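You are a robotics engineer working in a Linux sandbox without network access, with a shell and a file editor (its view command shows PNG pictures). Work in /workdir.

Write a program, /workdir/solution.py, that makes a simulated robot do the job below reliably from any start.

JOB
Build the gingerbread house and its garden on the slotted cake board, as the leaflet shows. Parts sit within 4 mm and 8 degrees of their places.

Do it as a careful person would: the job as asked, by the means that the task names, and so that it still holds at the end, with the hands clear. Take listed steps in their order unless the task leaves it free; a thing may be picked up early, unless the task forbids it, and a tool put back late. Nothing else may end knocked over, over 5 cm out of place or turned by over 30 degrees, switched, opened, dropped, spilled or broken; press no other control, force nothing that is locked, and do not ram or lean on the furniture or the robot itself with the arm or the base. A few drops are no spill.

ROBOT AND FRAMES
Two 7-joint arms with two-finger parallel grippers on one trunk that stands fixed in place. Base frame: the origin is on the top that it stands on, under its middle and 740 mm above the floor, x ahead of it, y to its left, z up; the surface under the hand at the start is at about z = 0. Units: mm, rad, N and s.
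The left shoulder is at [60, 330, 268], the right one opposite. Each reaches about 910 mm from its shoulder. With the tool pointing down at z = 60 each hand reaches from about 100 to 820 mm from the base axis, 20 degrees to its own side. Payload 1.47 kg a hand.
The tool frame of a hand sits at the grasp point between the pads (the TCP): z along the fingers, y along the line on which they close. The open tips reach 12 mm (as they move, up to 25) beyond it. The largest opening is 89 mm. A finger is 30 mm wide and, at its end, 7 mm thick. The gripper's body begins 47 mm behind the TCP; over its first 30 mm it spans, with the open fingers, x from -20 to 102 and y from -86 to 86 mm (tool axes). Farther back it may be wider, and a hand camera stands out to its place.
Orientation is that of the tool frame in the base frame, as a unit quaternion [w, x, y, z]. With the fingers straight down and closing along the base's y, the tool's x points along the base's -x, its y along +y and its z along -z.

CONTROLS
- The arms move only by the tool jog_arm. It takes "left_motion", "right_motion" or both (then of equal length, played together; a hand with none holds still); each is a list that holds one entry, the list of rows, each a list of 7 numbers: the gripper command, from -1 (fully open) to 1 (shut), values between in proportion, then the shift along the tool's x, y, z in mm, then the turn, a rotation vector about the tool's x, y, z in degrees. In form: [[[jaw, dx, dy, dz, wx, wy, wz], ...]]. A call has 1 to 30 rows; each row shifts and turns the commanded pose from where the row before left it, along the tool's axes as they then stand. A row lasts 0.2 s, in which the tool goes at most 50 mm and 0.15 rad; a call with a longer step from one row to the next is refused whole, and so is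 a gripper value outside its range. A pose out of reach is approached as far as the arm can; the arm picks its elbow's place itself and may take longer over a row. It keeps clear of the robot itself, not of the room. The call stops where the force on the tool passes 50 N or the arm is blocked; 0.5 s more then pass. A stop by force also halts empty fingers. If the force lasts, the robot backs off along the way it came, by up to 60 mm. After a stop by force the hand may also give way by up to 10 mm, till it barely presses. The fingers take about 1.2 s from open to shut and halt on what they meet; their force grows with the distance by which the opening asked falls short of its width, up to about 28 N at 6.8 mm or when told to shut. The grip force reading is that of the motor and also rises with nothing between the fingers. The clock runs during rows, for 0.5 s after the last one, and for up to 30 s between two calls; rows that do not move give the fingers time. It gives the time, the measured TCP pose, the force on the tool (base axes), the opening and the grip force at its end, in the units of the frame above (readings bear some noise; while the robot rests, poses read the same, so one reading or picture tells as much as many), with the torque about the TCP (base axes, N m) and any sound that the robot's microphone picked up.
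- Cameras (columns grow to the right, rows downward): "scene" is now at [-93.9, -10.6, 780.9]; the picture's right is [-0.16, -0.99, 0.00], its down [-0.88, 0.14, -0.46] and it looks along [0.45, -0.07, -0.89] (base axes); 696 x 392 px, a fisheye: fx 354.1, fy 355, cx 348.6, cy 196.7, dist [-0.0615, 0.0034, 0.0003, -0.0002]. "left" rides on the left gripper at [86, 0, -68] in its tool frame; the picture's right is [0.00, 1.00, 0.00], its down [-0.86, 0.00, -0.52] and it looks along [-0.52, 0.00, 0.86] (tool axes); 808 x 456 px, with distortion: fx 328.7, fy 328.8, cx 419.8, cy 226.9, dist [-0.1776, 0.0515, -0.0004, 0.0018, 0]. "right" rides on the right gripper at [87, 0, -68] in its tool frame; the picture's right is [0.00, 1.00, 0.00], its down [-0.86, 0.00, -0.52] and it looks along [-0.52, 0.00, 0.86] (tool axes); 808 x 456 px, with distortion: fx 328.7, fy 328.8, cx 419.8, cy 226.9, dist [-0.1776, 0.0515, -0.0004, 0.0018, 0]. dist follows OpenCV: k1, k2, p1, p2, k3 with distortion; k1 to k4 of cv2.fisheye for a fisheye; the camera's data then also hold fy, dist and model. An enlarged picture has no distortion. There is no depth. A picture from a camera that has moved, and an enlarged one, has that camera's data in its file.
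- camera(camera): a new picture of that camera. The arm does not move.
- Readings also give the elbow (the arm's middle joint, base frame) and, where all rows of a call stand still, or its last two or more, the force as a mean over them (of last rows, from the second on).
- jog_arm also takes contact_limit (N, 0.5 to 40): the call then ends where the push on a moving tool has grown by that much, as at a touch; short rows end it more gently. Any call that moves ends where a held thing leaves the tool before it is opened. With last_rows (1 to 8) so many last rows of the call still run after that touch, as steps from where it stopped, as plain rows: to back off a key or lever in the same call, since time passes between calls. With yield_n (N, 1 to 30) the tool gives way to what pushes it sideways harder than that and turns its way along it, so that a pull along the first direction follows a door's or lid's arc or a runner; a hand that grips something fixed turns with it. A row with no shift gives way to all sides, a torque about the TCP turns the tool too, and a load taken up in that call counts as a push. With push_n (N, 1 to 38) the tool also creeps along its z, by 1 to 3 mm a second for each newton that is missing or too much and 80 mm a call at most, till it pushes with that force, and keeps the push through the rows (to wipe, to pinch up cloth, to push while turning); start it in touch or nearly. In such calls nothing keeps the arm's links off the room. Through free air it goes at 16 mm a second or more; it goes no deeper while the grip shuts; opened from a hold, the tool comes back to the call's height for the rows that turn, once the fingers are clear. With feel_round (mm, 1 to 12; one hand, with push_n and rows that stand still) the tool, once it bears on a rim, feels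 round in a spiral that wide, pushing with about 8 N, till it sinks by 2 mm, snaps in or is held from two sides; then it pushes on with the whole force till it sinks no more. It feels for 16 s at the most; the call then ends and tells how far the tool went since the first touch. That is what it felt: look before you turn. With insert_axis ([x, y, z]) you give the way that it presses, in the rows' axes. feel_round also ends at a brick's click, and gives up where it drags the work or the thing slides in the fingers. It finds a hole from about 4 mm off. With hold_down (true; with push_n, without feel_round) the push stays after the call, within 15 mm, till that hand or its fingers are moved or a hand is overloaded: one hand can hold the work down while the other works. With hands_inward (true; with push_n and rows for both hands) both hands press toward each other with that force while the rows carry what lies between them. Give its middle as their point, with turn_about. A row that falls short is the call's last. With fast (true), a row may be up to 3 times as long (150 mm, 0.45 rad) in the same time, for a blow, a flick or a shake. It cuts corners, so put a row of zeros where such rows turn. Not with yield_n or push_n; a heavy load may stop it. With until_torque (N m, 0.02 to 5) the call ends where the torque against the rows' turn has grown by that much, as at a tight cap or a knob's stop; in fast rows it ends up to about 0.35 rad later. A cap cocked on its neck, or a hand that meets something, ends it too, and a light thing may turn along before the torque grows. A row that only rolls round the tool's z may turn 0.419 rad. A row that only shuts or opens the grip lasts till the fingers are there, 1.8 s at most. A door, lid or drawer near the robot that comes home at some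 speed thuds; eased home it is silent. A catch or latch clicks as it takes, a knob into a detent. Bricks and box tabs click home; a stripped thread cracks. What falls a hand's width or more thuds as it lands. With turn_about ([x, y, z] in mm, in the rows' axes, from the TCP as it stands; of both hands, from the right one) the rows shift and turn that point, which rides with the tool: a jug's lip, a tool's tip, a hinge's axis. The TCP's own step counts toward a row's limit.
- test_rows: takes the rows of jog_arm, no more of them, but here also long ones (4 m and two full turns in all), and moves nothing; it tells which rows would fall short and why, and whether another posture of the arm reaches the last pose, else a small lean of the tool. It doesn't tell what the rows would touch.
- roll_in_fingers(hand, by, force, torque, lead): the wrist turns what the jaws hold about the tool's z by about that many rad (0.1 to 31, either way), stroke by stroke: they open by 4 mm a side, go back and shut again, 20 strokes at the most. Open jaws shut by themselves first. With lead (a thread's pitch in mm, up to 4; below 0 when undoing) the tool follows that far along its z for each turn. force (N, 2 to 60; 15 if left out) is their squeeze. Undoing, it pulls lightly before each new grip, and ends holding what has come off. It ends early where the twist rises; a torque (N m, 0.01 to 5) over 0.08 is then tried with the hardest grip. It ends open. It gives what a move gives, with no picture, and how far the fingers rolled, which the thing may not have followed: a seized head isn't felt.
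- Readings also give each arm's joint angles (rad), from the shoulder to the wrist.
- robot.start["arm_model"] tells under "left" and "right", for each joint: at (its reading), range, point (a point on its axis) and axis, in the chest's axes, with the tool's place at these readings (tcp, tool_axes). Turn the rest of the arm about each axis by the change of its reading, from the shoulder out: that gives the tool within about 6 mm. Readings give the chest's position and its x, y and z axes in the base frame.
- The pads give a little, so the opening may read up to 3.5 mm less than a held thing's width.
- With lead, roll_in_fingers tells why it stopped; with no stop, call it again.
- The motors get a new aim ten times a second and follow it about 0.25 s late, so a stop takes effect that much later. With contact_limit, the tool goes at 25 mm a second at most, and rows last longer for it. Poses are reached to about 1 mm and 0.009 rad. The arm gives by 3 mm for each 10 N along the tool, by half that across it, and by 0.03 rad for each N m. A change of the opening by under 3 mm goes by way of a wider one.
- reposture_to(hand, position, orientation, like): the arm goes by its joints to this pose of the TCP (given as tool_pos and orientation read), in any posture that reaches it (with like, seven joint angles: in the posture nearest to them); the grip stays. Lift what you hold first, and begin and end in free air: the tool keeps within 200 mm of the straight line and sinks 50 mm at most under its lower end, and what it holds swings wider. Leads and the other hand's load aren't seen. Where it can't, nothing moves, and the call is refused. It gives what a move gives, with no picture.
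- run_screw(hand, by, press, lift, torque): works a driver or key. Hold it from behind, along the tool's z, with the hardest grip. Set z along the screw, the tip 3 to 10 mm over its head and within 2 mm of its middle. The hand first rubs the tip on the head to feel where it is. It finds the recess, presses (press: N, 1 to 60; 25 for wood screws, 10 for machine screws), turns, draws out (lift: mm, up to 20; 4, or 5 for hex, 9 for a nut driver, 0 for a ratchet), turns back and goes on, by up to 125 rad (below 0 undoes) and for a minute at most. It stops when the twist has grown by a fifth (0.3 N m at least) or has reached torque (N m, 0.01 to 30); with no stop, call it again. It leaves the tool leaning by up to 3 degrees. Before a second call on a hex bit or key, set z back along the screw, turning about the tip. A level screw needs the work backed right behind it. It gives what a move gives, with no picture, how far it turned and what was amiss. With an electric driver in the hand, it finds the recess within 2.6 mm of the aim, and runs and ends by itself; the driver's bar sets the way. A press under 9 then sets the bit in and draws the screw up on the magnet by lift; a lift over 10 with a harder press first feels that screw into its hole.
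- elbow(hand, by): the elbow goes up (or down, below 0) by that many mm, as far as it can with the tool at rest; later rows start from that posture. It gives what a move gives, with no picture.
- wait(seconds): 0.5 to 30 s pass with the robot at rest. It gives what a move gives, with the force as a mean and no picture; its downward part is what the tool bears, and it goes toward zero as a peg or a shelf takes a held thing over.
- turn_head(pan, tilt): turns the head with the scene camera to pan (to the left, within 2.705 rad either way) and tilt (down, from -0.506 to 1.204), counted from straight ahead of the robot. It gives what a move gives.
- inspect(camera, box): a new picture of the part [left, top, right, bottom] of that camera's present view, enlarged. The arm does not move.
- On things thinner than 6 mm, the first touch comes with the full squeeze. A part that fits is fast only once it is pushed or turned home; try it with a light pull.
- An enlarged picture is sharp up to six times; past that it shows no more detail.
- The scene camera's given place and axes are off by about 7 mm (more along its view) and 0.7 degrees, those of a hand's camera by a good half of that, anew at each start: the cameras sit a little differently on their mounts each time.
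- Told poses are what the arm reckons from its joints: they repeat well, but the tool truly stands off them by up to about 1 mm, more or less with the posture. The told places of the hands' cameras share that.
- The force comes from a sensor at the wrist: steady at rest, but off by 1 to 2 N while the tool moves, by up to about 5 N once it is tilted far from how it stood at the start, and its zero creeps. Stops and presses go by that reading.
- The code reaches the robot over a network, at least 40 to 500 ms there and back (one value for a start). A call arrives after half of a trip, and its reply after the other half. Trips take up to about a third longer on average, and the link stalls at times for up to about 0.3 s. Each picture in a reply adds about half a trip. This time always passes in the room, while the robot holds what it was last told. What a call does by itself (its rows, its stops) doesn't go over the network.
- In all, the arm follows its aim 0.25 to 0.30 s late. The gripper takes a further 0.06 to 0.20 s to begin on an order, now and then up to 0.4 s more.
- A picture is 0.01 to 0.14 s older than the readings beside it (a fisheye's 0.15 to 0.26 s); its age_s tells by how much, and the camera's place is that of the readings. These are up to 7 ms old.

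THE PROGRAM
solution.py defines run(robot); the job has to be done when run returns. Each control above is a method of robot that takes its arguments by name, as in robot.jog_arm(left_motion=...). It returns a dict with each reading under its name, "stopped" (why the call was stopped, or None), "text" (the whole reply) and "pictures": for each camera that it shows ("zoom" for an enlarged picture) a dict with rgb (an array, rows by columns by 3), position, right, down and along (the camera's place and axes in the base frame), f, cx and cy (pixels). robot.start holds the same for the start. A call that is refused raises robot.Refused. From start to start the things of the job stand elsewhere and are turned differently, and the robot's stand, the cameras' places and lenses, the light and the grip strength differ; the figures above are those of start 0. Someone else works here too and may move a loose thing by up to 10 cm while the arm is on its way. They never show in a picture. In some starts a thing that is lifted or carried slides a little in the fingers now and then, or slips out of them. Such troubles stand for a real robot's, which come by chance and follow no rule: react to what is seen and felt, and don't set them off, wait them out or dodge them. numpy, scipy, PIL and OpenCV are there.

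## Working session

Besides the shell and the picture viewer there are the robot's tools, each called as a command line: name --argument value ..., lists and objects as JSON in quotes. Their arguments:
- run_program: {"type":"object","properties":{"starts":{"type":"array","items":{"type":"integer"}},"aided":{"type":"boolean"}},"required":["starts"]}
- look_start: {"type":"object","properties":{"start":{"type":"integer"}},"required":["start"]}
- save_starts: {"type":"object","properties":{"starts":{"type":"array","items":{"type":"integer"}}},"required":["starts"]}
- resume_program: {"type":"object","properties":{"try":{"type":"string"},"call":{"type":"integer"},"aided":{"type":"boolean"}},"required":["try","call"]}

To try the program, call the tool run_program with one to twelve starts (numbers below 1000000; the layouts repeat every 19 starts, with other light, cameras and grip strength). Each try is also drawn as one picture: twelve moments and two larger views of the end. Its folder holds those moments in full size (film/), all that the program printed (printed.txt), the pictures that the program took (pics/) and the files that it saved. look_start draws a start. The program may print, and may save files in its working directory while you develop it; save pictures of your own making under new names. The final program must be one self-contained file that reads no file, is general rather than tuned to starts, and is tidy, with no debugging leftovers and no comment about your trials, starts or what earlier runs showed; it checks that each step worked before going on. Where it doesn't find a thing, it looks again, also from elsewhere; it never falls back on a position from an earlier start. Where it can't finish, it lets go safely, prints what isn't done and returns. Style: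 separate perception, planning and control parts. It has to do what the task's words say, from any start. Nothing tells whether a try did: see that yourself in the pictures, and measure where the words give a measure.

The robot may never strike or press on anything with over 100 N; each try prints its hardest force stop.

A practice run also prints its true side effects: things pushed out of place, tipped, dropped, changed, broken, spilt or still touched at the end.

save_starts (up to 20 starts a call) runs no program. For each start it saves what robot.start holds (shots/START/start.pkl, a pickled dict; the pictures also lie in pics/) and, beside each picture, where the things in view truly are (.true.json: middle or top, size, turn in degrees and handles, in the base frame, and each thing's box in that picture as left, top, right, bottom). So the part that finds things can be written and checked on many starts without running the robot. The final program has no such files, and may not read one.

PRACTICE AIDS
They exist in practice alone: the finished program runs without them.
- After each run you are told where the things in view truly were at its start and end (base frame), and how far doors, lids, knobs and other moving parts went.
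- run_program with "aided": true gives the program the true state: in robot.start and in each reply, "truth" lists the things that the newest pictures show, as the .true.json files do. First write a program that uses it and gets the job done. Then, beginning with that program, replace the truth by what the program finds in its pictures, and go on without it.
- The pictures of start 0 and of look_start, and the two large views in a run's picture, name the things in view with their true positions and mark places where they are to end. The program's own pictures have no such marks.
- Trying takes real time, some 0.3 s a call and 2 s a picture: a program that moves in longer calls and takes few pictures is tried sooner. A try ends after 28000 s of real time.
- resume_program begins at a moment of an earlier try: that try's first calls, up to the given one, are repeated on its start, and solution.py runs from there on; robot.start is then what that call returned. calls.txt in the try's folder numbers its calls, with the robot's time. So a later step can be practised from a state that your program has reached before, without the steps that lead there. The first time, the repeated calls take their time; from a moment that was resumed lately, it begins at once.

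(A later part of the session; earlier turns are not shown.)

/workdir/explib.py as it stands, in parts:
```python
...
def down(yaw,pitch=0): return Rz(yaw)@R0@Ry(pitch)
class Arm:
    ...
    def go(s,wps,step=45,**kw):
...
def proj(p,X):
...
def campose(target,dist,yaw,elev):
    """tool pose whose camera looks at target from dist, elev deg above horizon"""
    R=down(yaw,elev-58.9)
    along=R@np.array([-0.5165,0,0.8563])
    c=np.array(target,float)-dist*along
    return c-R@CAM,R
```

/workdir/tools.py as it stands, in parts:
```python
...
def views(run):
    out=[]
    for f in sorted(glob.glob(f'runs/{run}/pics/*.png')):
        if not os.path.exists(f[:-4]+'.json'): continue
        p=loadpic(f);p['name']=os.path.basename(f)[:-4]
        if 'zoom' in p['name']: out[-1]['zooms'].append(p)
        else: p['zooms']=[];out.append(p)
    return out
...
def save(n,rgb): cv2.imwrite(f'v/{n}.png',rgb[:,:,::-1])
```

View /workdir/v/lefts.png

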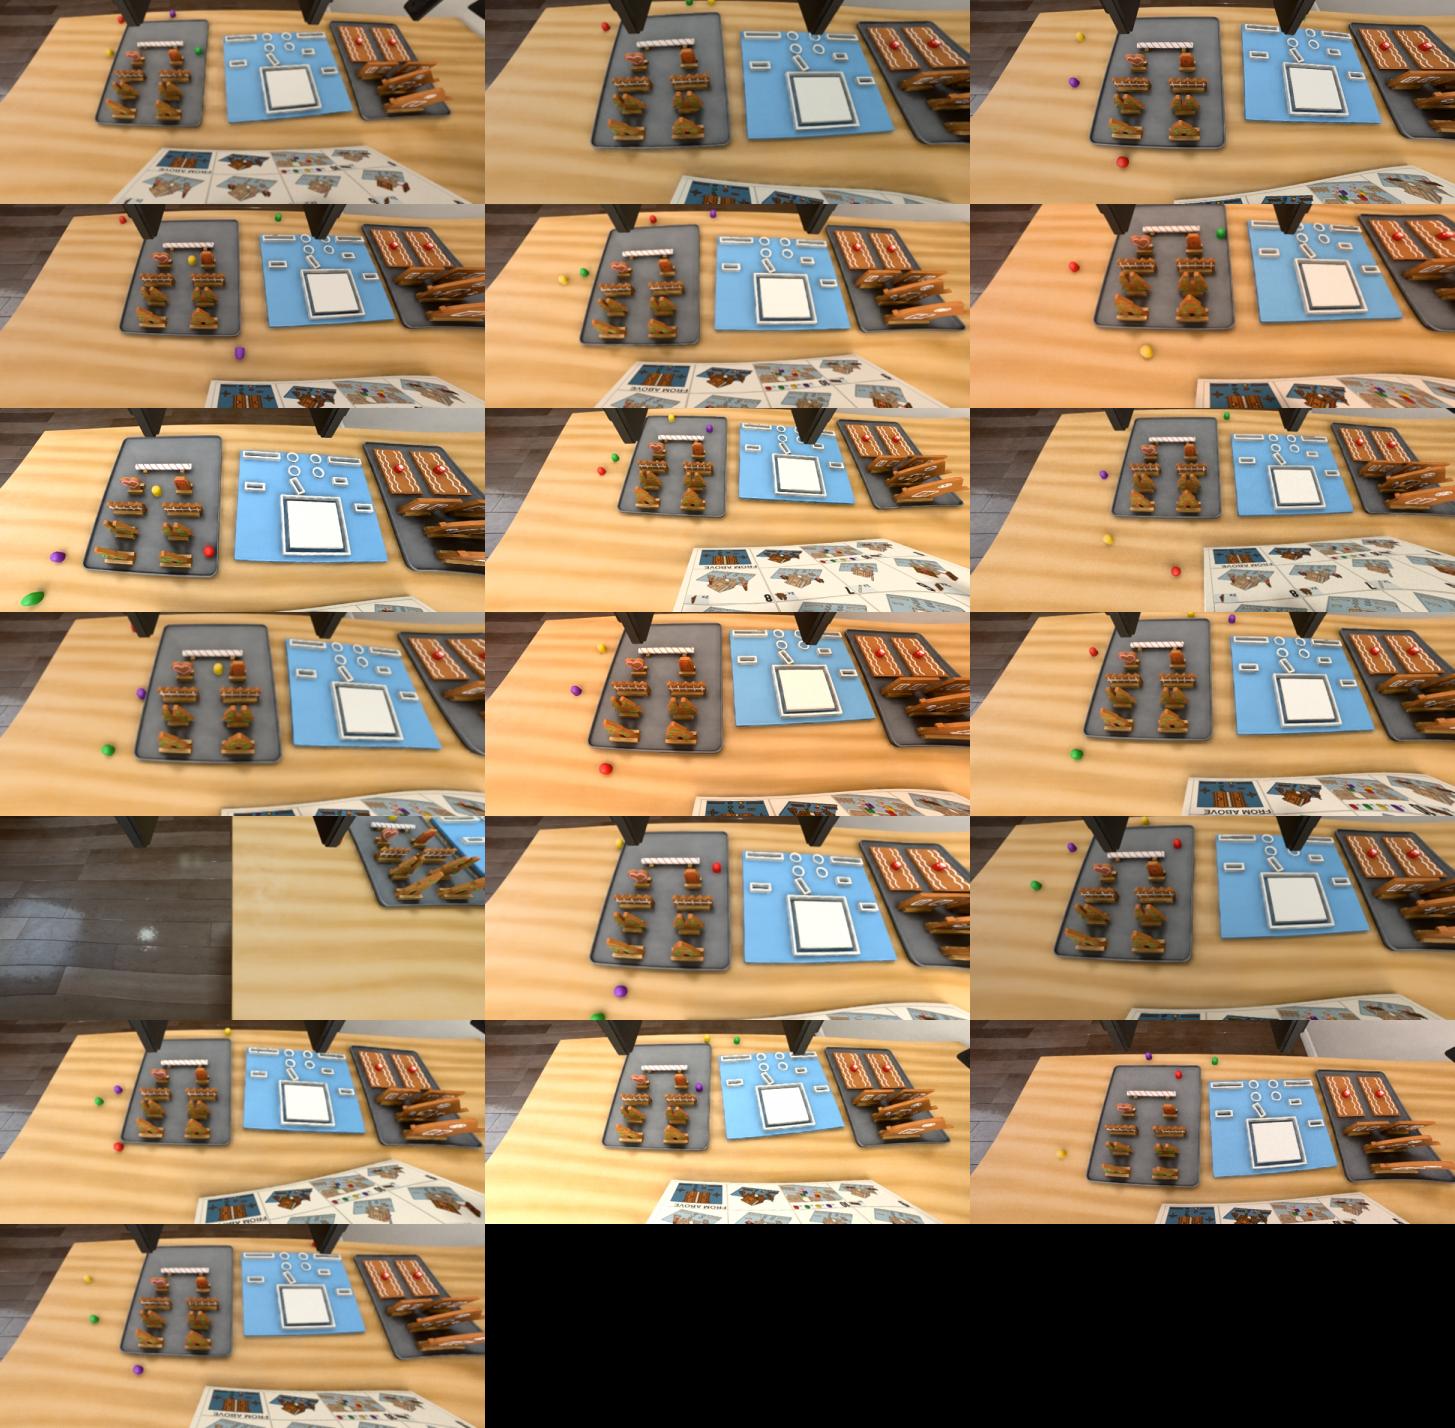

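```bash
mkdir -p /workdir/src; cd /workdir; cat > src/a_geometry.py <<'EOF'
import cv2
import numpy as np
from scipy.ndimage import map_coordinates
from scipy.optimize import least_squares
from scipy.spatial.transform import Rotation

# ============================================================================
# Geometry: poses are 4 x 4 matrices, lengths mm, angles degrees
# ============================================================================


def pose(xyz=(0, 0, 0), turn=(0, 0, 0)):
    """Pose from a place and a rotation vector."""
    T = np.eye(4)
    T[:3, :3] = Rotation.from_rotvec(np.asarray(turn, float), degrees=True).as_matrix()
    T[:3, 3] = xyz
    return T


def flat(x=0, y=0, z=0, yaw=0):
    """Pose that is turned about z only."""
    return pose((x, y, z), (0, 0, yaw))


def inverse(T):
    out = np.eye(4)
    out[:3, :3] = T[:3, :3].T
    out[:3, 3] = -T[:3, :3].T @ T[:3, 3]
    return out


def moved(T, shift):
    """T shifted along the base's axes."""
    return pose(shift) @ T


def apply(T, points):
    return np.asarray(points, float) @ T[:3, :3].T + T[:3, 3]


def turn_of(T):
    return Rotation.from_matrix(T[:3, :3]).as_rotvec(degrees=True)


def twist_of(T):
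    """The six numbers that pose() makes T from."""
    return np.r_[T[:3, 3], turn_of(T)]


def yaw_of(T):
    return np.degrees(np.arctan2(T[1, 0], T[0, 0]))


def wrap(angle, period=360.0):
    return (angle + period / 2) % period - period / 2


def unit(v):
    v = np.asarray(v, float)
    return v / (np.linalg.norm(v, axis=-1, keepdims=True) + 1e-12)


class Solid:
    """A closed polyhedron of one paint, with sample points along its edges."""

    def __init__(self, vertices, faces, paint, rounding=0.0, spacing=2.0):
        self.vertices = np.asarray(vertices, float)
        self.paint, self.rounding = paint, rounding
        areas = np.array([np.cross(self.vertices[f], np.roll(self.vertices[f], -1, 0)).sum(0) for f in faces])
        if sum(a @ self.vertices[f[0]] for a, f in zip(areas, faces)) < 0:
            faces, areas = [f[::-1] for f in faces], -areas
        self.faces, self.normals = faces, unit(areas)
        self.offsets = np.array([n @ self.vertices[f[0]] for n, f in zip(self.normals, faces)])
        owner = {(a, b): k for k, f in enumerate(faces) for a, b in zip(f, f[1:] + f[:1])}
        samples = []
        for (a, b), k in owner.items():
            if a < b and self.normals[k] @ self.normals[owner[b, a]] < 0.9999:
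                start, span = self.vertices[a], self.vertices[b] - self.vertices[a]
                count = max(1, int(np.linalg.norm(span) / spacing))
                samples += [(start + span * (i + 0.5) / count, unit(span), self.normals[k], self.normals[owner[b, a]])
                            for i in range(count)]
        self.points, self.tangents, self.side_a, self.side_b = np.array(samples).transpose(1, 0, 2)


def loft(loops, paint, closed=False, at=np.eye(4), **options):
    """Solid through loops of equally many points; closed joins the last to the first."""
    n, count = len(loops[0]), len(loops)
    faces = [[k * n + i, k * n + (i + 1) % n, (k + 1) % count * n + (i + 1) % n, (k + 1) % count * n + i]
             for k in range(count if closed else count - 1) for i in range(n)]
    if not closed:
        faces += [list(range(n))[::-1], list(range((count - 1) * n, count * n))]
    return Solid(apply(at, np.vstack(loops)), faces, paint, **options)


def rectangle(length, width, z):
    return [(sx * length / 2, sy * width / 2, z) for sx, sy in ((1, 1), (-1, 1), (-1, -1), (1, -1))]


def circle(radius, z, count=24):
    return [(radius * np.cos(a), radius * np.sin(a), z) for a in np.arange(count) * 2 * np.pi / count]


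def block(length, width, low, high, paint, **options):
    return loft([rectangle(length, width, low), rectangle(length, width, high)], paint, **options)


def lathe(profile, paint, **options):
    return loft([circle(radius, z) for radius, z in profile], paint, **options)


class Body:
    """Solids that move together, with their pose in the base frame."""

    def __init__(self, solids, at=np.eye(4), name=""):
        self.solids, self.pose, self.name = solids, at.copy(), name

    def at(self, T):
        return Body(self.solids, T, self.name)
EOF
cat > src/c_edges.py <<'EOF'


# ============================================================================
# Perception: pictures, and models fitted to the edges in them
# ============================================================================


class View:
    """A picture without distortion and the pose of its camera (right, down, along)."""

    def __init__(self, picture, mount=np.eye(4), white=np.ones(3)):
        self.told = np.eye(4)
        axes = np.array([picture["right"], picture["down"], picture["along"]], float).T
        self.told[:3, :3] = Rotation.from_matrix(axes).as_matrix()
        self.told[:3, 3] = picture["position"]
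        self.pose = self.told @ mount
        self.f, self.centre = float(picture["f"]), np.array([picture["cx"], picture["cy"]], float)
        rgb = np.ascontiguousarray(picture["rgb"], np.uint8)
        self.valid = np.ones(rgb.shape[:2], bool)
        if picture.get("dist") is not None:
            rgb = self._straighten(rgb, picture)
        self.raw = rgb
        self.rgb = rgb.astype(np.float32) / np.asarray(white, np.float32)
        self.size = np.array(rgb.shape[1::-1])

    def _straighten(self, rgb, picture):
        lens = np.array([[self.f, 0, self.centre[0]], [0, picture.get("fy", self.f), self.centre[1]], [0, 0, 1]])
        margin = np.array([70, 30])
        self.centre = self.centre + margin
        ideal = np.array([[self.f, 0, self.centre[0]], [0, self.f, self.centre[1]], [0, 0, 1]])
        size = tuple(int(n) for n in np.array(rgb.shape[1::-1]) + 2 * margin)
        model = cv2.fisheye if picture.get("model") == "fisheye" else cv2
        u, v = model.initUndistortRectifyMap(lens, np.array(picture["dist"], float), np.eye(3), ideal, size,
                                             cv2.CV_32FC1)
        self.valid = (u > 1) & (v > 1) & (u < rgb.shape[1] - 2) & (v < rgb.shape[0] - 2)
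        return cv2.remap(rgb, u, v, cv2.INTER_CUBIC)

    def pixels(self, local):
        """Pixels of points that are given in the camera's axes."""
        return self.f * local[..., :2] / np.maximum(local[..., 2:], 1.0) + self.centre

    def project(self, points):
        return self.pixels(apply(inverse(self.pose), points))

    def rays(self, pixels):
        pixels = np.asarray(pixels, float)
        local = np.concatenate([(pixels - self.centre) / self.f, np.ones(pixels.shape[:-1] + (1,))], -1)
        return unit(local @ self.pose[:3, :3].T)

    def on_level(self, pixels, z):
        """Where the rays through pixels meet the level z."""
        rays, eye = self.rays(pixels), self.pose[:3, 3]
        return eye + rays * (z - eye[2]) / np.minimum(rays[..., 2:], -1e-3)

    def lookup(self, image, pixels, outside=0):
        """Values of an image of this view's size at the nearest pixels."""
        u, v = np.moveaxis(np.rint(pixels).astype(int), -1, 0)
        inside = (u >= 0) & (v >= 0) & (u < self.size[0]) & (v < self.size[1])
        return np.where(inside, image[np.clip(v, 0, self.size[1] - 1), np.clip(u, 0, self.size[0] - 1)], outside)

    def colours(self, pixels):
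        where = [pixels[..., 1], pixels[..., 0]]
        return np.stack([map_coordinates(self.rgb[..., k], where, order=1, mode="nearest") for k in range(3)], -1)


def ramp(value, low, high):
    return np.clip((value - low) / (high - low), 0, 1)


def likeness(rgb, paint):
    """How much colours look like a paint, from 0 to 1."""
    r, g, b = np.moveaxis(np.log(np.maximum(rgb, 0) + 6), -1, 0)
    if paint == "blue":
        return ramp(b - r, 0.15, 0.4)
    if paint == "white":
        return ramp(b - r, 0.38, 0.1) * ramp(b - r, -0.5, -0.3) * ramp(g, 3.8, 4.3)
    if paint == "brown":
        return ramp(r - g, 0.3, 0.46) * ramp(r - g, 1.2, 0.9) * ramp(g - b, 0.1, 0.3)
    if paint == "red":
        return ramp(r - g, 0.8, 1.15)
    if paint == "sugar":
        return np.maximum(ramp(g, 4.95, 5.25) * ramp(r - b, 0.45, 0.3), ramp(r - g, 0.2, 0.4) * ramp(g - b, 0.3, 0.15))
    if paint == "tray":
        return ramp(np.abs(r - b), 0.4, 0.2) * ramp(g, 5.4, 5.15)
    if paint == "black":
        return ramp(np.maximum(r, b), 4.4, 4.0)
    raise ValueError(paint)


def clipped(polygon, near=8.0):
    """The part of a polygon, in camera axes, that lies ahead of the lens."""
    out = []
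    for a, b in zip(polygon, np.roll(polygon, -1, 0)):
        if a[2] >= near:
            out.append(a)
        if (a[2] >= near) != (b[2] >= near):
            out.append(a + (b - a) * (near - a[2]) / (b[2] - a[2]))
    return np.array(out)


class Drawing:
    """What a view should show of some bodies: the solid and its depth at each pixel."""

    def __init__(self, view, bodies):
        self.view, self.bodies = view, bodies
        self.solids = [(None, None)] + [(body, solid) for body in bodies for solid in body.solids]
        self.index = np.zeros(view.size[::-1], np.int16)
        self.nearness = np.zeros(view.size[::-1], np.float32)
        self.paints = np.array(["table"] + [solid.paint for _, solid in self.solids[1:]])
        to_camera = inverse(view.pose)
        for number, (body, solid) in enumerate(self.solids[1:], 1):
            self._draw(number, solid, to_camera @ body.pose)

    def _draw(self, number, solid, T):
        view, corners = self.view, apply(T, solid.vertices)
        pixels, ahead = view.pixels(corners), corners[:, 2] > 8
        if not ahead.any() or ahead.all() and ((pixels.max(0) < 0).any() or (pixels.min(0) > view.size).any()):
            return
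        normals = solid.normals @ T[:3, :3].T
        offsets = solid.offsets + normals @ T[:3, 3]
        for k in np.flatnonzero(offsets < -1e-3):
            face = solid.faces[k]
            if not ahead[face].any():
                continue
            outline = pixels[face] if ahead[face].all() else view.pixels(clipped(corners[face]))
            low = np.maximum(np.floor(outline.min(0)), 0).astype(int)
            high = np.minimum(np.ceil(outline.max(0)) + 1, view.size).astype(int)
            if (high <= low).any():
                continue
            mask = np.zeros((high - low)[::-1], np.uint8)
            cv2.fillPoly(mask, [np.rint((outline - low) * 16).astype(np.int32)], 1, shift=4)
            a, b, c = (normals[k] / offsets[k]).tolist()
            x, y = (np.arange(low[i], high[i], dtype=np.float32) - float(view.centre[i]) for i in (0, 1))
            nearness = np.minimum(a / view.f * x + (b / view.f * y + c)[:, None], 1 / max(corners[face, 2].min(), 8))
            window = np.s_[low[1]:high[1], low[0]:high[0]]
            front = (mask > 0) & (nearness > self.nearness[window])
            self.nearness[window][front] = nearness[front]
            self.index[window][front] = number

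    def mask(self, body=None, paint=None):
        chosen = [b is not None and (body is None or b is body) and paint in (None, s.paint) for b, s in self.solids]
        return np.array(chosen)[self.index]

    def outline(self, body, paints):
        """Per solid: visible outline points (body's axes), their pixels and outward normals."""
        view = self.view
        T = inverse(view.pose) @ body.pose
        eye = inverse(T)[:3, 3]
        for number, (owner, solid) in enumerate(self.solids):
            if owner is not body or solid.paint not in paints:
                continue
            sight = solid.points - eye
            rim = (sight * solid.side_a).sum(1) * (sight * solid.side_b).sum(1) < 0
            rim &= np.abs((unit(sight) * solid.tangents).sum(1)) < 0.97
            a, b = solid.side_a[rim], solid.side_b[rim]
            outward = unit(np.cross(sight[rim], solid.tangents[rim]))
            outward *= np.sign((outward * (a + b)).sum(1, keepdims=True))
            points = solid.points[rim] + solid.rounding * (outward - (a + b) / (1 + (a * b).sum(1, keepdims=True)))
            local = apply(T, points)
            pixels, normals = view.pixels(local), unit((outward @ T[:3, :3].T)[:, :2])
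            gap = (2.0 + 0.4 * solid.rounding * view.f / np.maximum(local[:, 2:], 8)) * normals
            inner, outer = pixels - 1.2 * normals, pixels + gap
            seen = (local[:, 2] > 10) & (view.lookup(self.index, inner) == number)
            seen &= self.paints[view.lookup(self.index, outer)] != solid.paint
            for side, slack in ((inner, 12), (outer, 3)):
                seen &= view.lookup(self.nearness, side) * (local[:, 2] - slack) < 1
                seen &= view.lookup(view.valid, side) > 0
            for shift in (-4, 4):
                seen &= self.paints[view.lookup(self.index, pixels + shift * normals)] != "black"
            if seen.any():
                yield solid, points[seen], pixels[seen], normals[seen]


class Edges:
    """Outline points of a body, matched to where their paint ends in a view."""

    def __init__(self, drawing, body, paints, reach):
        self.view, self.body = drawing.view, body
        self.expected = 0
        found = [(np.zeros((0, 3)), np.zeros((0, 2)), np.zeros((0, 2)))]
        for solid, points, pixels, normals in drawing.outline(body, paints):
            offsets, good = self._search(solid.paint, pixels, normals, reach)
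            self.expected += len(points)
            found.append((points[good], (pixels + offsets[:, None] * normals)[good], normals[good]))
        self.points, self.pixels, self.normals = (np.vstack(column) for column in zip(*found))

    def _search(self, paint, pixels, normals, reach):
        half = 4
        steps = np.arange(-int(2 * reach) - half, int(2 * reach) + half + 1) / 2
        places = pixels[:, None] + steps[:, None] * normals[:, None]
        profile = self.view.colours(places)
        like = likeness(profile, paint)
        drop = (like[:, :-2 * half] + like[:, 1:1 - 2 * half] - like[:, 2 * half:] - like[:, 2 * half - 1:-1]) / 2
        change = np.linalg.norm(profile[:, half - 1:-half - 1] - profile[:, half + 1:1 - half], axis=2)
        merit = drop + 0.3 * change / (change + 20) - 0.25 * np.abs(steps[half:-half]) / reach
        best, rows = merit.argmax(1), np.arange(len(pixels))
        window = profile[rows[:, None], best[:, None] + np.arange(2 * half + 1)]
        contrast = window[:, :2].mean(1) - window[:, -2:].mean(1)
        slope = np.maximum(-(np.diff(window, axis=1) * contrast[:, None]).sum(2), 0) ** 2 + 1e-9
        fine = (slope * (np.arange(2 * half) - half + 0.5) / 2).sum(1) / slope.sum(1)
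        good = (drop[rows, best] > 0.4) & (self.view.lookup(self.view.valid, places[rows, best + 2 * half]) > 0)
        return steps[half + best] + fine, good

    def misses(self, camera, body):
        """Distances in pixels from the model's points to their edges, for these two poses."""
        return ((self.view.pixels(apply(inverse(camera) @ body, self.points)) - self.pixels) * self.normals).sum(1)

    def agreement(self, within=1.2):
        """The share of the expected outline that was found where the model has it."""
        return (np.abs(self.misses(self.view.pose, self.body.pose)) < within).sum() / max(self.expected, 1)


def robust_fit(misses, spread, scale):
    """Parameters that make misses() small, each held toward zero by its expected spread."""
    spread = np.asarray(spread, float)

    def residuals(x):
        miss = misses(x * spread)
        return np.r_[np.sign(miss) * np.sqrt(np.log1p((miss / scale) ** 2)), x]

    return least_squares(residuals, np.zeros(len(spread)), method="lm", max_nfev=12 * (len(spread) + 1)).x * spread
EOF
cat > geo2.py <<'EOF'
exec(open('src/a_geometry.py').read());exec(open('src/c_edges.py').read())
import pickle,tools
np.set_printoptions(precision=2,suppress=True,linewidth=200)
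G=dict(top=12,rim=22,ring=17,wall=3.5,ch=1.5,hx=-45,hy=0,hl=107,hw=119,fl=85,fw=95.5,ftop=23,fch=1.5,sw=15.5,
 tRx=-13,tRy=-109,tLx=20,tLy=108,tl=39,hex=45,hey=-70,hel=31.5,dox=28,doy=25,doa=27,dol=35.5,fx=98,fy=94.5,fel=79,r1=66,r2=101,ry=26,ro=12.6,ri=9.3,bl=230,bw=280)
def board(g):
    def frame(l,w,at): return loft([rectangle(l,w,g['top']),rectangle(l,w,g['rim']),rectangle(l-2*g['wall'],w-2*g['wall'],g['rim']-g['ch']),rectangle(l-2*g['wall'],w-2*g['wall'],g['top'])],'white',closed=True,at=at,spacing=3)
    S=[block(g['bl'],g['bw'],0,g['top'],'blue',rounding=1.5,spacing=4),frame(g['hl'],g['hw'],flat(g['hx'],g['hy'])),
       loft([rectangle(g['fl'],g['fw'],g['top']),rectangle(g['fl'],g['fw'],g['ftop']-g['fch']),rectangle(g['fl']-2*g['fch'],g['fw']-2*g['fch'],g['ftop'])],'white',at=flat(g['hx'],g['hy']),spacing=3)]
    for x,y,a,l in [(g['tRx'],g['tRy'],90,g['tl']),(g['tLx'],g['tLy'],90,g['tl']),(g['hex'],g['hey'],90,g['hel']),(g['dox'],g['doy'],g['doa'],g['dol']),(g['fx'],g['fy'],90,g['fel']),(g['fx'],-g['fy'],90,g['fel'])]:
        S.append(frame(l,g['sw'],flat(x,y,0,a)))
    for x in g['r1'],g['r2']:
        for y in g['ry'],-g['ry']: S.append(loft([circle(g['ro'],g['top']),circle(g['ro'],g['ring']),circle(g['ri'],g['ring']-1),circle(g['ri'],g['top'])],'white',closed=True,at=flat(x,y),spacing=9))
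    return S
def overlay(view,dr,bodies,paints,name,edges=()):
    im=view.raw.copy()
    for b in bodies:
        for s,P,px,n in dr.outline(b,paints):
            for p in px: cv2.circle(im,tuple(np.rint(p*16).astype(int)),14,(255,0,255),-1,cv2.LINE_AA,4)
    tools.save(name,im)
if __name__=='__main__':
    ms=pickle.load(open('v/ms.pkl','rb'))
    FL=flat(yaw=180)
    vs=[View(m) for m in ms[:4]]
    B=Body(board(G),flat(496,48,0,3));M=np.eye(4)
    for reach in [40,25,12,6,4]:
        es=[Edges(Drawing(v,[B]),B,('white','blue'),reach) for v in vs]
        def miss(x): 
            m=M@pose(x[:3],x[3:6]);b=B.pose@flat(x[6],x[7],0,x[8])
            return np.concatenate([e.misses(e.view.told@m,b) for e in es])
        x=robust_fit(miss,[5,5,5,1,1,1,10,10,5],reach/3)
        M=M@pose(x[:3],x[3:6]);B.pose=B.pose@flat(x[6],x[7],0,x[8])
        for v in vs: v.pose=v.told@M
        print(reach,twist_of(M),twist_of(B.pose),[(len(e.points),e.expected,round(e.agreement(2),2)) for e in es])
    pickle.dump((M,B.pose),open('v/cal0.pkl','wb'))
    overlay(vs[2],Drawing(vs[2],[B]),[B],('white','blue'),'ov')
EOF
time python3 geo2.py
```

```text
40 [ 5.44  1.93  0.43  0.3   0.08 -0.34] [494.54  48.06   0.     0.     0.     4.21] [(1152, 1229, np.float64(0.33)), (986, 1097, np.float64(0.28)), (829, 1022, np.float64(0.13)), (1009, 1044, np.float64(0.33))]
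25 [4.31 1.75 1.13 0.31 0.47 0.51] [493.76  48.05   0.     0.     0.     3.44] [(1184, 1215, np.float64(0.46)), (1012, 1115, np.float64(0.32)), (1004, 1018, np.float64(0.34)), (1029, 1044, np.float64(0.48))]
12 [4.31 1.78 0.39 0.33 0.47 0.45] [494.05  48.08   0.     0.     0.     3.51] [(1176, 1211, np.float64(0.57)), (1008, 1117, np.float64(0.39)), (958, 1019, np.float64(0.41)), (993, 1045, np.float64(0.48))]
6 [4.43 1.68 0.05 0.31 0.44 0.42] [494.18  48.09   0.     0.     0.     3.57] [(1028, 1220, np.float64(0.59)), (864, 1118, np.float64(0.42)), (770, 1020, np.float64(0.43)), (733, 1050, np.float64(0.47))]
4 [ 4.49  1.58 -0.04  0.29  0.43  0.43] [494.2   48.08   0.     0.     0.     3.57] [(920, 1218, np.float64(0.59)), (790, 1119, np.float64(0.44)), (714, 1022, np.float64(0.43)), (671, 1043, np.float64(0.47))]
real	0m1.969s
user	0m1.701s
sys	0m0.291s
```

```bash
cd /workdir; cat > geo3.py <<'EOF'
from geo2 import *
from scipy.spatial import cKDTree
def param_jac(make,g,keys):
    P=np.vstack([s.points for s in make(g)]);J=[]
    for k in keys:
        for eps in (1e-5,-1e-5):
            h=dict(g);h[k]=g[k]+eps;Q=np.vstack([s.points for s in make(h)])
            if Q.shape==P.shape and np.abs(Q-P).max()<1e-2: break
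        else: print('fail',k);Q=P
        J.append((Q-P)/eps)
    return cKDTree(P),np.array(J)
if __name__=='__main__':
    ms=pickle.load(open('v/ms.pkl','rb'));M,BP=pickle.load(open('v/cal0.pkl','rb'))
    vs=[View(m,M) for m in ms[:4]]
    g={k:v+0.00137 for k,v in G.items()};keys=[k for k in g if k not in ('fch','ftop')]
    D=[np.eye(4)]*4
    for reach in [14,10,8,6,5,4,4]:
        B=Body(board(g),BP);tree,J=param_jac(board,g,keys)
        es=[Edges(Drawing(v,[B]),B,('white','blue'),reach) for v in vs]
        base=[e.points.copy() for e in es];Js=[J[:,tree.query(p)[1]] for p in base]
        def miss(x):
            m=M@pose(x[:3],x[3:6]);b=BP@flat(x[6],x[7],0,x[8]);out=[]
            for i,(e,p,j) in enumerate(zip(es,base,Js)):
                e.points=p+np.tensordot(x[33:],j,1);out.append(e.misses(e.view.told@m@pose(x[9+6*i:12+6*i],x[12+6*i:15+6*i]),b))
            return np.concatenate(out)
        x=robust_fit(miss,[5,5,5,1,1,1,10,10,5]+[.05,.05,.05,.01,.01,.01]*4+[3]*len(keys),reach/4)
        M=M@pose(x[:3],x[3:6]);BP=BP@flat(x[6],x[7],0,x[8]);B.pose=BP
        for k,d in zip(keys,x[33:]): g[k]+=d
        miss(x)
        for i,v in enumerate(vs): v.pose=v.told@M@pose(x[9+6*i:12+6*i],x[12+6*i:15+6*i])
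        print(reach,twist_of(M),twist_of(BP),[round(float(e.agreement(1)),2) for e in es])
    print(x[9:33].reshape(4,6));print({k:round(float(v),2) for k,v in g.items()})
    pickle.dump((M,BP),open('v/cal1.pkl','wb'));pickle.dump(g,open('v/g.pkl','wb'))
    B=Body(board(g),BP);overlay(vs[2],Drawing(vs[2],[B]),[B],('white','blue'),'ov')
EOF
time python3 geo3.py
```

```text
14 [4.28 2.77 1.52 0.46 0.47 0.41] [496.17  48.27   0.     0.     0.     3.58] [0.89, 0.72, 0.71, 0.78]
10 [4.22 2.75 1.58 0.47 0.48 0.44] [496.19  48.25   0.     0.     0.     3.56] [0.96, 0.77, 0.77, 0.83]
8 [4.21 2.78 1.46 0.48 0.49 0.45] [496.21  48.23   0.     0.     0.     3.55] [0.96, 0.79, 0.79, 0.85]
6 [4.18 2.83 1.22 0.5  0.49 0.46] [496.22  48.23   0.     0.     0.     3.54] [0.97, 0.8, 0.79, 0.86]
5 [4.19 2.89 1.05 0.52 0.49 0.46] [496.22  48.23   0.     0.     0.     3.54] [0.97, 0.83, 0.82, 0.88]
4 [4.18 2.95 0.89 0.54 0.49 0.46] [496.22  48.23   0.     0.     0.     3.54] [0.98, 0.85, 0.82, 0.88]
4 [4.18 2.96 0.89 0.54 0.49 0.46] [496.22  48.23   0.     0.     0.     3.54] [0.98, 0.85, 0.83, 0.88]
[[-0.07  0.09 -0.1  -0.02 -0.01  0.01]
 [ 0.08 -0.08  0.03  0.01  0.01 -0.  ]
 [-0.01 -0.07 -0.08  0.02  0.   -0.03]
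 [ 0.    0.06  0.15 -0.01 -0.01  0.02]]
{'top': 11.73, 'rim': 20.6, 'ring': 16.65, 'wall': 4.16, 'ch': 1.42, 'hx': -50.06, 'hy': -0.03, 'hl': 109.01, 'hw': 119.41, 'fl': 85.37, 'fw': 95.54, 'ftop': 23.0, 'fch': 1.5, 'sw': 15.73, 'tRx': -15.03, 'tRy': -108.22, 'tLx': 20.09, 'tLy': 108.16, 'tl': 38.87, 'hex': 43.09, 'hey': -70.14, 'hel': 30.85, 'dox': 26.03, 'doy': 25.04, 'doa': 24.98, 'dol': 35.94, 'fx': 96.13, 'fy': 94.17, 'fel': 78.95, 'r1': 63.1, 'r2': 98.15, 'ry': 26.05, 'ro': 12.67, 'ri': 9.59, 'bl': 229.2, 'bw': 279.22}
real	0m20.523s
user	0m20.379s
sys	0m0.201s
```

View /workdir/v/ov.png

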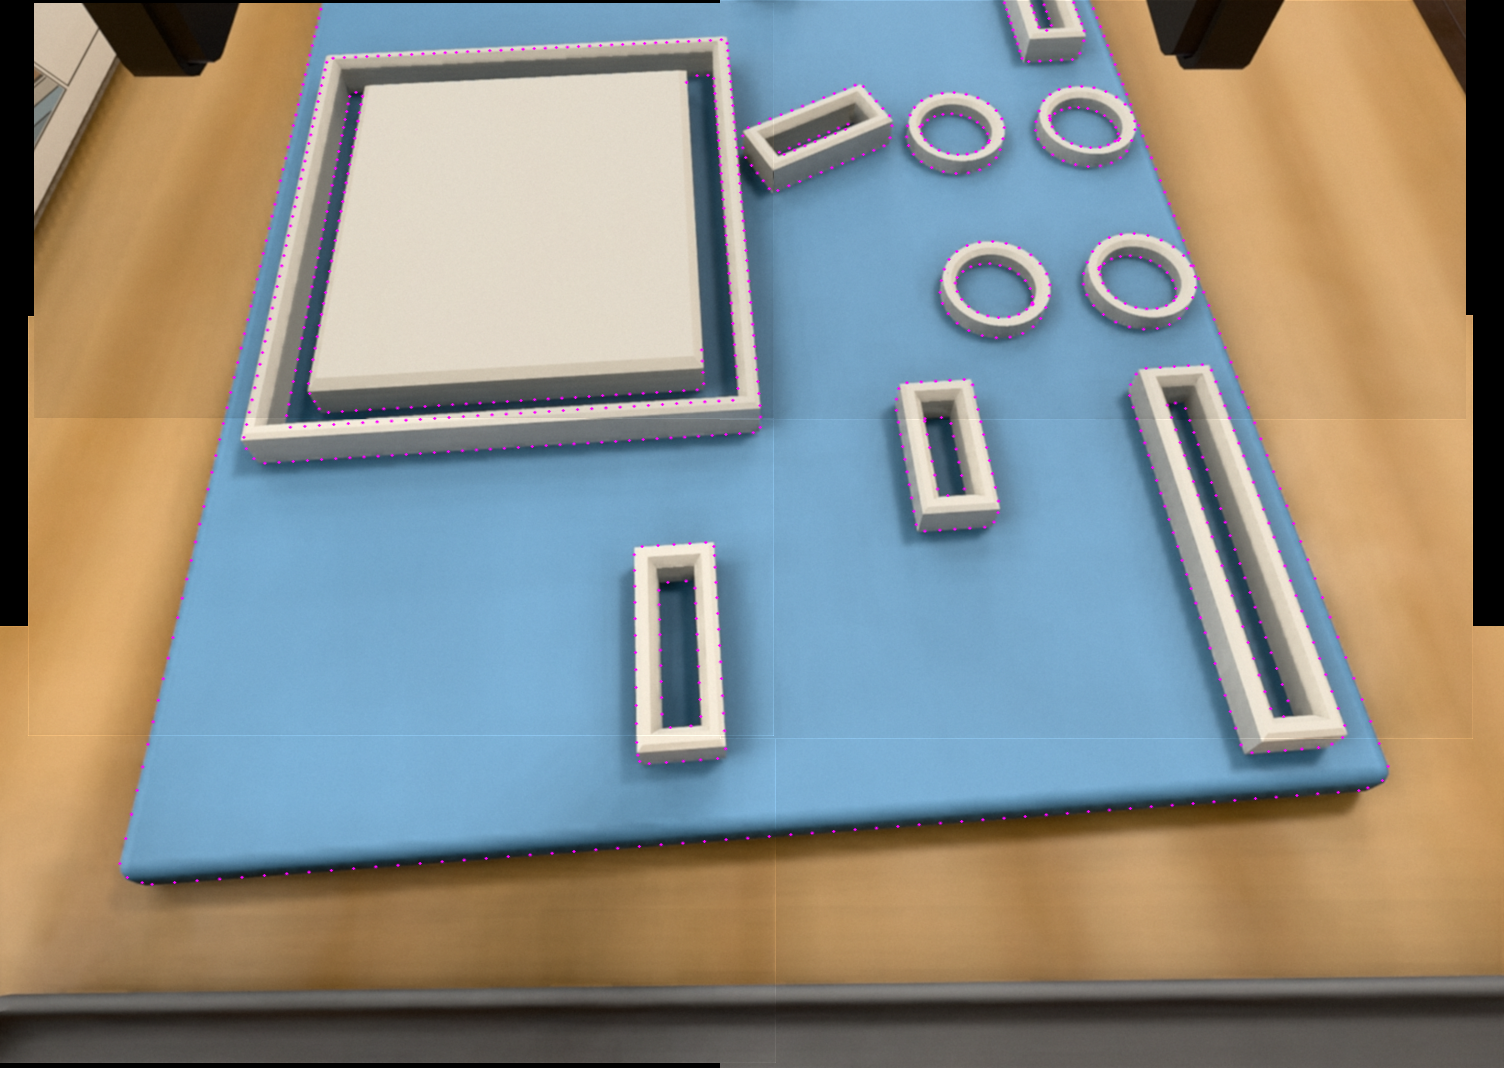

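```bash
cd /workdir; python3 - <<'EOF'
s=open('geo2.py').read()
s=s.replace("def frame(l,w,at): return loft([rectangle(l,w,g['top']),rectangle(l,w,g['rim']),rectangle(l-2*g['wall'],w-2*g['wall'],g['rim']-g['ch'])","def frame(l,w,at,rim='rim'): return loft([rectangle(l,w,g['top']),rectangle(l,w,g[rim]),rectangle(l-2*g['wall'],w-2*g['wall'],g[rim]-g['ch'])")
s=s.replace("frame(g['hl'],g['hw'],flat(g['hx'],g['hy']))","frame(g['hl'],g['hw'],flat(g['hx'],g['hy']),'hrim')")
s=s.replace("def board(g):","G.update(hrim=23,rim=21,wall=4,hx=-50,hl=108.5,tRx=-15,tRy=-108,hex=43,dox=26,doa=25,fx=96,fy=94,r1=63,r2=98,ch=2,fch=2)\ndef board(g):")
open('geo2.py','w').write(s)
s=open('geo3.py').read()
s=s.replace("open('v/cal0.pkl','rb')","open('v/cal1.pkl','rb')").replace("not in ('fch','ftop')","not in ('top','ftop')").replace("[14,10,8,6,5,4,4]","[8,6,5,4,4,4]")
open('geo3.py','w').write(s)
EOF
python3 geo3.py | tail -7
cat > geo4.py <<'EOF'
from geo2 import *
def rect(view,T,u0,u1,w0,w1,s=8,grid=True):
    """T: plane pose, image of local (x,0,z)"""
    u,w=np.meshgrid(np.arange(u0*s,u1*s)/s,np.arange(w1*s,w0*s,-1)/s)
    px=view.project(apply(T,np.stack([u,0*u,w],-1))).astype(np.float32)
    im=cv2.remap(view.raw,px[...,0],px[...,1],cv2.INTER_CUBIC)
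    if grid:
        o=im.copy()
        for a in range(int(np.ceil(u0/5))*5,u1,5):
            cv2.line(o,(int((a-u0)*s),0),(int((a-u0)*s),9999),(0,255,255) if a%10==0 else (255,255,255),1)
        for a in range(int(np.ceil(w0/5))*5,w1,5):
            cv2.line(o,(0,int((w1-a)*s)),(9999,int((w1-a)*s)),(0,255,255) if a%10==0 else (255,255,255),1)
        im=cv2.addWeighted(im,.7,o,.3,0)
        for a in range(int(np.ceil(u0/10))*10,u1,10): cv2.putText(im,str(a),(int((a-u0)*s)+1,im.shape[0]-3),0,.4,(255,255,0))
        for a in range(int(np.ceil(w0/10))*10,w1,10): cv2.putText(im,str(a),(1,int((w1-a)*s)-1),0,.4,(255,255,0))
    return im
EOF
cat > exp1.py <<'EOF'
def zoom_at(robot,side,pic,pts,pad=6):
    uv=proj(pic,pts);lo=uv.min(0)-pad;hi=uv.max(0)+pad
    robot.inspect(camera=side,box=[int(max(lo[0],0)),int(max(lo[1],0)),int(min(hi[0],807)),int(min(hi[1],455))])
def boxpts(c,s): return [[c[0]+a*s[0]/2,c[1]+b*s[1]/2,c[2]+d*s[2]/2] for a in(-1,1) for b in(-1,1) for d in (-1,1)]
def run(robot):
    L=Arm(robot,'left');Rr=Arm(robot,'right')
    L.go([([450,400,339],down(0))])
    # right camera: board views for calibration
    for yaw,el,tg in [(-90,60,[496,30,14]),(-180,55,[480,48,14]),(-180,88,[450,48,14]),(-270,60,[496,70,14])]:
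        Rr.go([([480,-50,280],down(yaw+45)),campose(tg,270,yaw,el)])
        p=robot.camera(camera='right')['pictures']['right']
        robot.inspect(camera='right',box=[200,30,640,290])
    Rr.go([([480,-100,300],down(-180))])
    L.go([([500,400,300],down(90)),([560,355,300],down(180))])
    # right gripper seen by the left camera
    Rr.go([([500,-100,300],down(-90)),([480,0,200],down(-90))])
    L.go([([560,300,250],down(225)),campose([480,0,260],330,270,25)])
    for jaw in (-1,0,0.4,0.8,1):
        Rr.jaw=jaw;r=robot.jog_arm(right_motion=[[[jaw,0,0,0,0,0,0]]*3]);print(jaw,r['right_width'],r['right_grip_force'],r['time'])
        p=robot.camera(camera='left')['pictures']['left']
        zoom_at(robot,'left',p,boxpts([480,0,245],[190,30,150]))
        robot.camera(camera='right')
    Rr.go([([480,0,200],down(-180))])
    p=robot.camera(camera='left')['pictures']['left']
    zoom_at(robot,'left',p,boxpts([510,0,270],[190,30,200]))
EOF
cat explib.py exp1.py > solution.py
```

```text
4 [4.18 2.9  0.68 0.56 0.49 0.47] [496.16  48.22   0.     0.     0.     3.53] [0.98, 0.92, 0.94, 0.98]
4 [4.18 2.9  0.67 0.56 0.49 0.47] [496.16  48.22   0.     0.     0.     3.53] [0.98, 0.92, 0.94, 0.97]
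[[-0.06  0.16 -0.1  -0.03 -0.01  0.02]
 [ 0.07 -0.1   0.08  0.01  0.01 -0.01]
 [-0.02 -0.1  -0.11  0.03 -0.   -0.01]
 [ 0.01  0.04  0.13 -0.01  0.    0.  ]]
{'top': 12.0, 'rim': 20.6, 'ring': 16.92, 'wall': 4.15, 'ch': 1.22, 'hx': -50.03, 'hy': -0.01, 'hl': 108.92, 'hw': 119.14, 'fl': 85.55, 'fw': 95.59, 'ftop': 23.0, 'fch': 1.53, 'sw': 15.75, 'tRx': -15.01, 'tRy': -108.2, 'tLx': 20.11, 'tLy': 108.16, 'tl': 38.94, 'hex': 43.13, 'hey': -70.14, 'hel': 30.91, 'dox': 26.07, 'doy': 25.04, 'doa': 24.98, 'dol': 36.0, 'fx': 96.18, 'fy': 94.16, 'fel': 79.0, 'r1': 63.15, 'r2': 98.19, 'ry': 26.05, 'ro': 12.67, 'ri': 9.59, 'bl': 229.23, 'bw': 279.14, 'hrim': 22.2}
```

run_program --starts '[0]'

```text
start 0: the program ran to its end; ended at 48 s after 40 calls; force stops 0; side effects: none; picture: runs/007_start0/film.png
truly, at the start (base frame, mm): slotted cake board middle [496.0, 48.0, 12.0], turned 93.0 degrees; gingerbread door gable middle [435.0, -235.0, 56.0], turned 90.0 degrees; gingerbread window gable middle [390.0, -235.0, 56.0], turned 90.0 degrees; gingerbread side wall middle [480.0, -291.0, 34.0], turned 90.0 degrees; gingerbread roof panel middle [581.0, -291.0, 15.0], turned 90.0 degrees; gingerbread tree foot middle [435.0, 305.0, 35.0], turned 90.0 degrees; gingerbread tree top middle [390.0, 305.0, 43.0], turned 90.0 degrees; gingerbread fence middle [480.0, 301.0, 23.0], turned 90.0 degrees; gingerbread side wall middle [480.0, -179.0, 34.0], turned 90.0 degrees; gingerbread roof panel middle [581.0, -179.0, 15.0], turned 90.0 degrees; gingerbread tree foot middle [435.0, 405.0, 35.0], turned 90.0 degrees; gingerbread tree top middle [390.0, 405.0, 43.0], turned 90.0 degrees; gingerbread fence middle [480.0, 409.0, 23.0], turned 90.0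 degrees; gingerbread door middle [525.0, 305.0, 28.0], turned 90.0 degrees; gingerbread heart middle [525.0, 405.0, 27.0], turned 90.0 degrees; peppermint stick middle [573.0, 355.0, 17.0], turned 0.0 degrees
truly, at the end (base frame, mm): slotted cake board middle [496.0, 48.0, 12.0], turned 93.0 degrees; gingerbread door gable middle [435.0, -235.0, 56.0], turned 90.0 degrees; gingerbread window gable middle [390.0, -235.0, 56.0], turned 90.0 degrees; gingerbread side wall middle [480.0, -291.0, 34.0], turned 90.0 degrees; gingerbread roof panel middle [581.0, -291.0, 15.0], turned 90.0 degrees; gingerbread tree foot middle [435.0, 305.0, 35.0], turned 90.0 degrees; gingerbread tree top middle [390.0, 305.0, 43.0], turned 90.0 degrees; gingerbread fence middle [480.0, 301.0, 23.0], turned 90.0 degrees; gingerbread side wall middle [480.0, -179.0, 34.0], turned 90.0 degrees; gingerbread roof panel middle [581.0, -179.0, 15.0], turned 90.0 degrees; gingerbread tree foot middle [435.0, 405.0, 35.0], turned 90.0 degrees; gingerbread tree top middle [390.0, 405.0, 43.0], turned 90.0 degrees; gingerbread fence middle [480.0, 409.0, 23.0], turned 90.0 degrees; gingerbread door middle [525.0, 305.0, 28.0], turned 90.0 degrees; gingerbread heart middle [525.0, 405.0, 27.0], turned 90.0 degrees; peppermint stick middle [573.0, 355.0, 17.0], turned 0.0 degrees
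left at [450.5 400.2 339.1] err [0.5 0.2 0.1] [0.11 0.11 0.11] t 1.8 [1.009, -0.529, -0.909, 1.986, -0.408, 1.508, -2.944] F [0.3, -0.1, -0.1] []
right at [496.   80.1 178. ] err [ 0.   0.3 -0.2] [ 0.16 -0.29  0.  ] t 5.0 [0.867, 0.471, -0.147, 1.56, 0.087, 1.107, -0.871] F [0.1, 0.3, -0.1] []
right at [543.4  48.5 172.7] err [-0.5  0.5 -0.5] [ 0.   -0.11  0.  ] t 8.6 [0.906, 0.613, -0.361, 1.374, 0.257, 1.255, 0.511] F [0.1, 0.7, -0.1] []
right at [416.8  47.9 181.9] err [-0.1 -0.1 -0.5] [-0.14  0.08  0.08] t 12.5 [1.058, 0.058, -0.133, 2.225, -0.684, 0.654, 1.436] F [0.0, -2.4, -0.5] []
right at [496.9  20.2 178.3] err [0.9 0.  0.1] [ 0.16 -0.13  0.16] t 16.2 [0.984, 0.367, -0.349, 1.733, 0.12, 1.073, 2.169] F [0.2, -0.2, 0.1] []
right at [480.  -99.5 300.1] err [0.  0.5 0.1] [ 0.   -0.11 -0.11] t 19.7 [0.789, -0.002, -0.286, 1.834, 0.0, 1.309, 0.499] F [0.0, -0.1, -0.1] []
left at [560.  354.9 300.5] err [-0.  -0.1  0.5] [-0.   -0.34  0.11] t 25.2 [0.682, 0.105, -0.773, 1.742, 0.075, 1.332, -0.106] F [0.2, -0.1, 0.3] []
right at [ 4.804e+02 -2.000e-01  1.999e+02] err [ 0.4 -0.2 -0.1] [-0.   -0.    0.16] t 29.1 [0.871, 0.243, -0.225, 1.826, 0.061, 1.08, -0.946] F [0.2, -0.4, 0.2] []
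left at [479.7 188.8 392.1] err [-0.3 -0.6  0.8] [-0.1  -0.05 -0.05] t 32.4 [0.853, -0.278, -0.707, 1.913, 0.414, 1.36, 1.658] F [0.2, -0.5, 0.7] []
-1 88.9 0.0 33.6
0 44.1 0.1 36.4
0.4 27.3 0.0 38.6
0.8 8.0 0.1 41.1
1 0.0 21.7 43.5
right at [4.797e+02 2.000e-01 1.995e+02] err [-0.3  0.2 -0.5] [-0.    0.    0.11] t 47.2 [0.979, 0.25, -0.344, 1.829, 0.094, 1.079, 0.602] F [0.1, -0.2, -0.1] []
```

```bash
cd /workdir; cat > geo5.py <<'EOF'
from geo4 import *
import tools
M,BP=pickle.load(open('v/cal1.pkl','rb'));g=pickle.load(open('v/g.pkl','rb'))
V=[v for v in tools.views('007_start0')]
print([(v['name'],len(v['zooms'])) for v in V])
rv=[v for v in V if 'right' in v['name'] and v['zooms']]
vs=[View(v['zooms'][0]) for v in rv]
B=Body(board(g),BP);MR=np.eye(4)
for reach in [25,12,6,4,3]:
    es=[Edges(Drawing(v,[B]),B,('white',),reach) for v in vs]
    def miss(x):
        m=MR@pose(x[:3],x[3:6]);b=B.pose@flat(x[6],x[7],0,x[8])
        return np.concatenate([e.misses(e.view.told@m,b) for e in es])
    x=robust_fit(miss,[5,5,5,1,1,1,10,10,5],reach/3)
    MR=MR@pose(x[:3],x[3:6]);B.pose=B.pose@flat(x[6],x[7],0,x[8])
    for v in vs: v.pose=v.told@MR
print(reach,twist_of(MR),twist_of(B.pose),[(len(e.points),e.expected,round(float(e.agreement(1)),2)) for e in es])
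pickle.dump((M,MR),open('v/cal2.pkl','wb'))
lv=[View(v['zooms'][0],M) for v in V if 'left' in v['name'] and v['zooms']]
ims=[rect(v,flat(480.4,15,200),-10,95,-30,110,s=4) for v in lv[:5]]
ims.append(rect(lv[5],flat(480,0,199.5),-60,120,-30,110,s=4))
W=max(ims[0].shape[1]*3,ims[0].shape[1]*2+ims[5].shape[1])
pad=lambda a:np.pad(a,((0,0),(0,W-a.shape[1]),(0,0)))
tools.save('ov',np.vstack([pad(np.hstack(ims[:3])),pad(np.hstack(ims[3:]))]))
EOF
python3 geo5.py
```

```text
[('000_left', 0), ('000_right', 0), ('000_scene', 0), ('003_right', 1), ('007_right', 1), ('011_right', 1), ('014_right', 1), ('024_left', 1), ('026_right', 0), ('028_left', 1), ('030_right', 0), ('033_left', 1), ('035_right', 0), ('037_left', 1), ('039_right', 0), ('041_left', 1), ('044_right', 0), ('046_left', 1)]
3 [-1.29 -0.92 -4.23 -0.75  0.16 -0.67] [495.45  48.27   0.     0.     0.     4.3 ] [(882, 883, 0.87), (921, 924, 0.9), (1035, 1038, 0.58), (891, 895, 0.83)]
```

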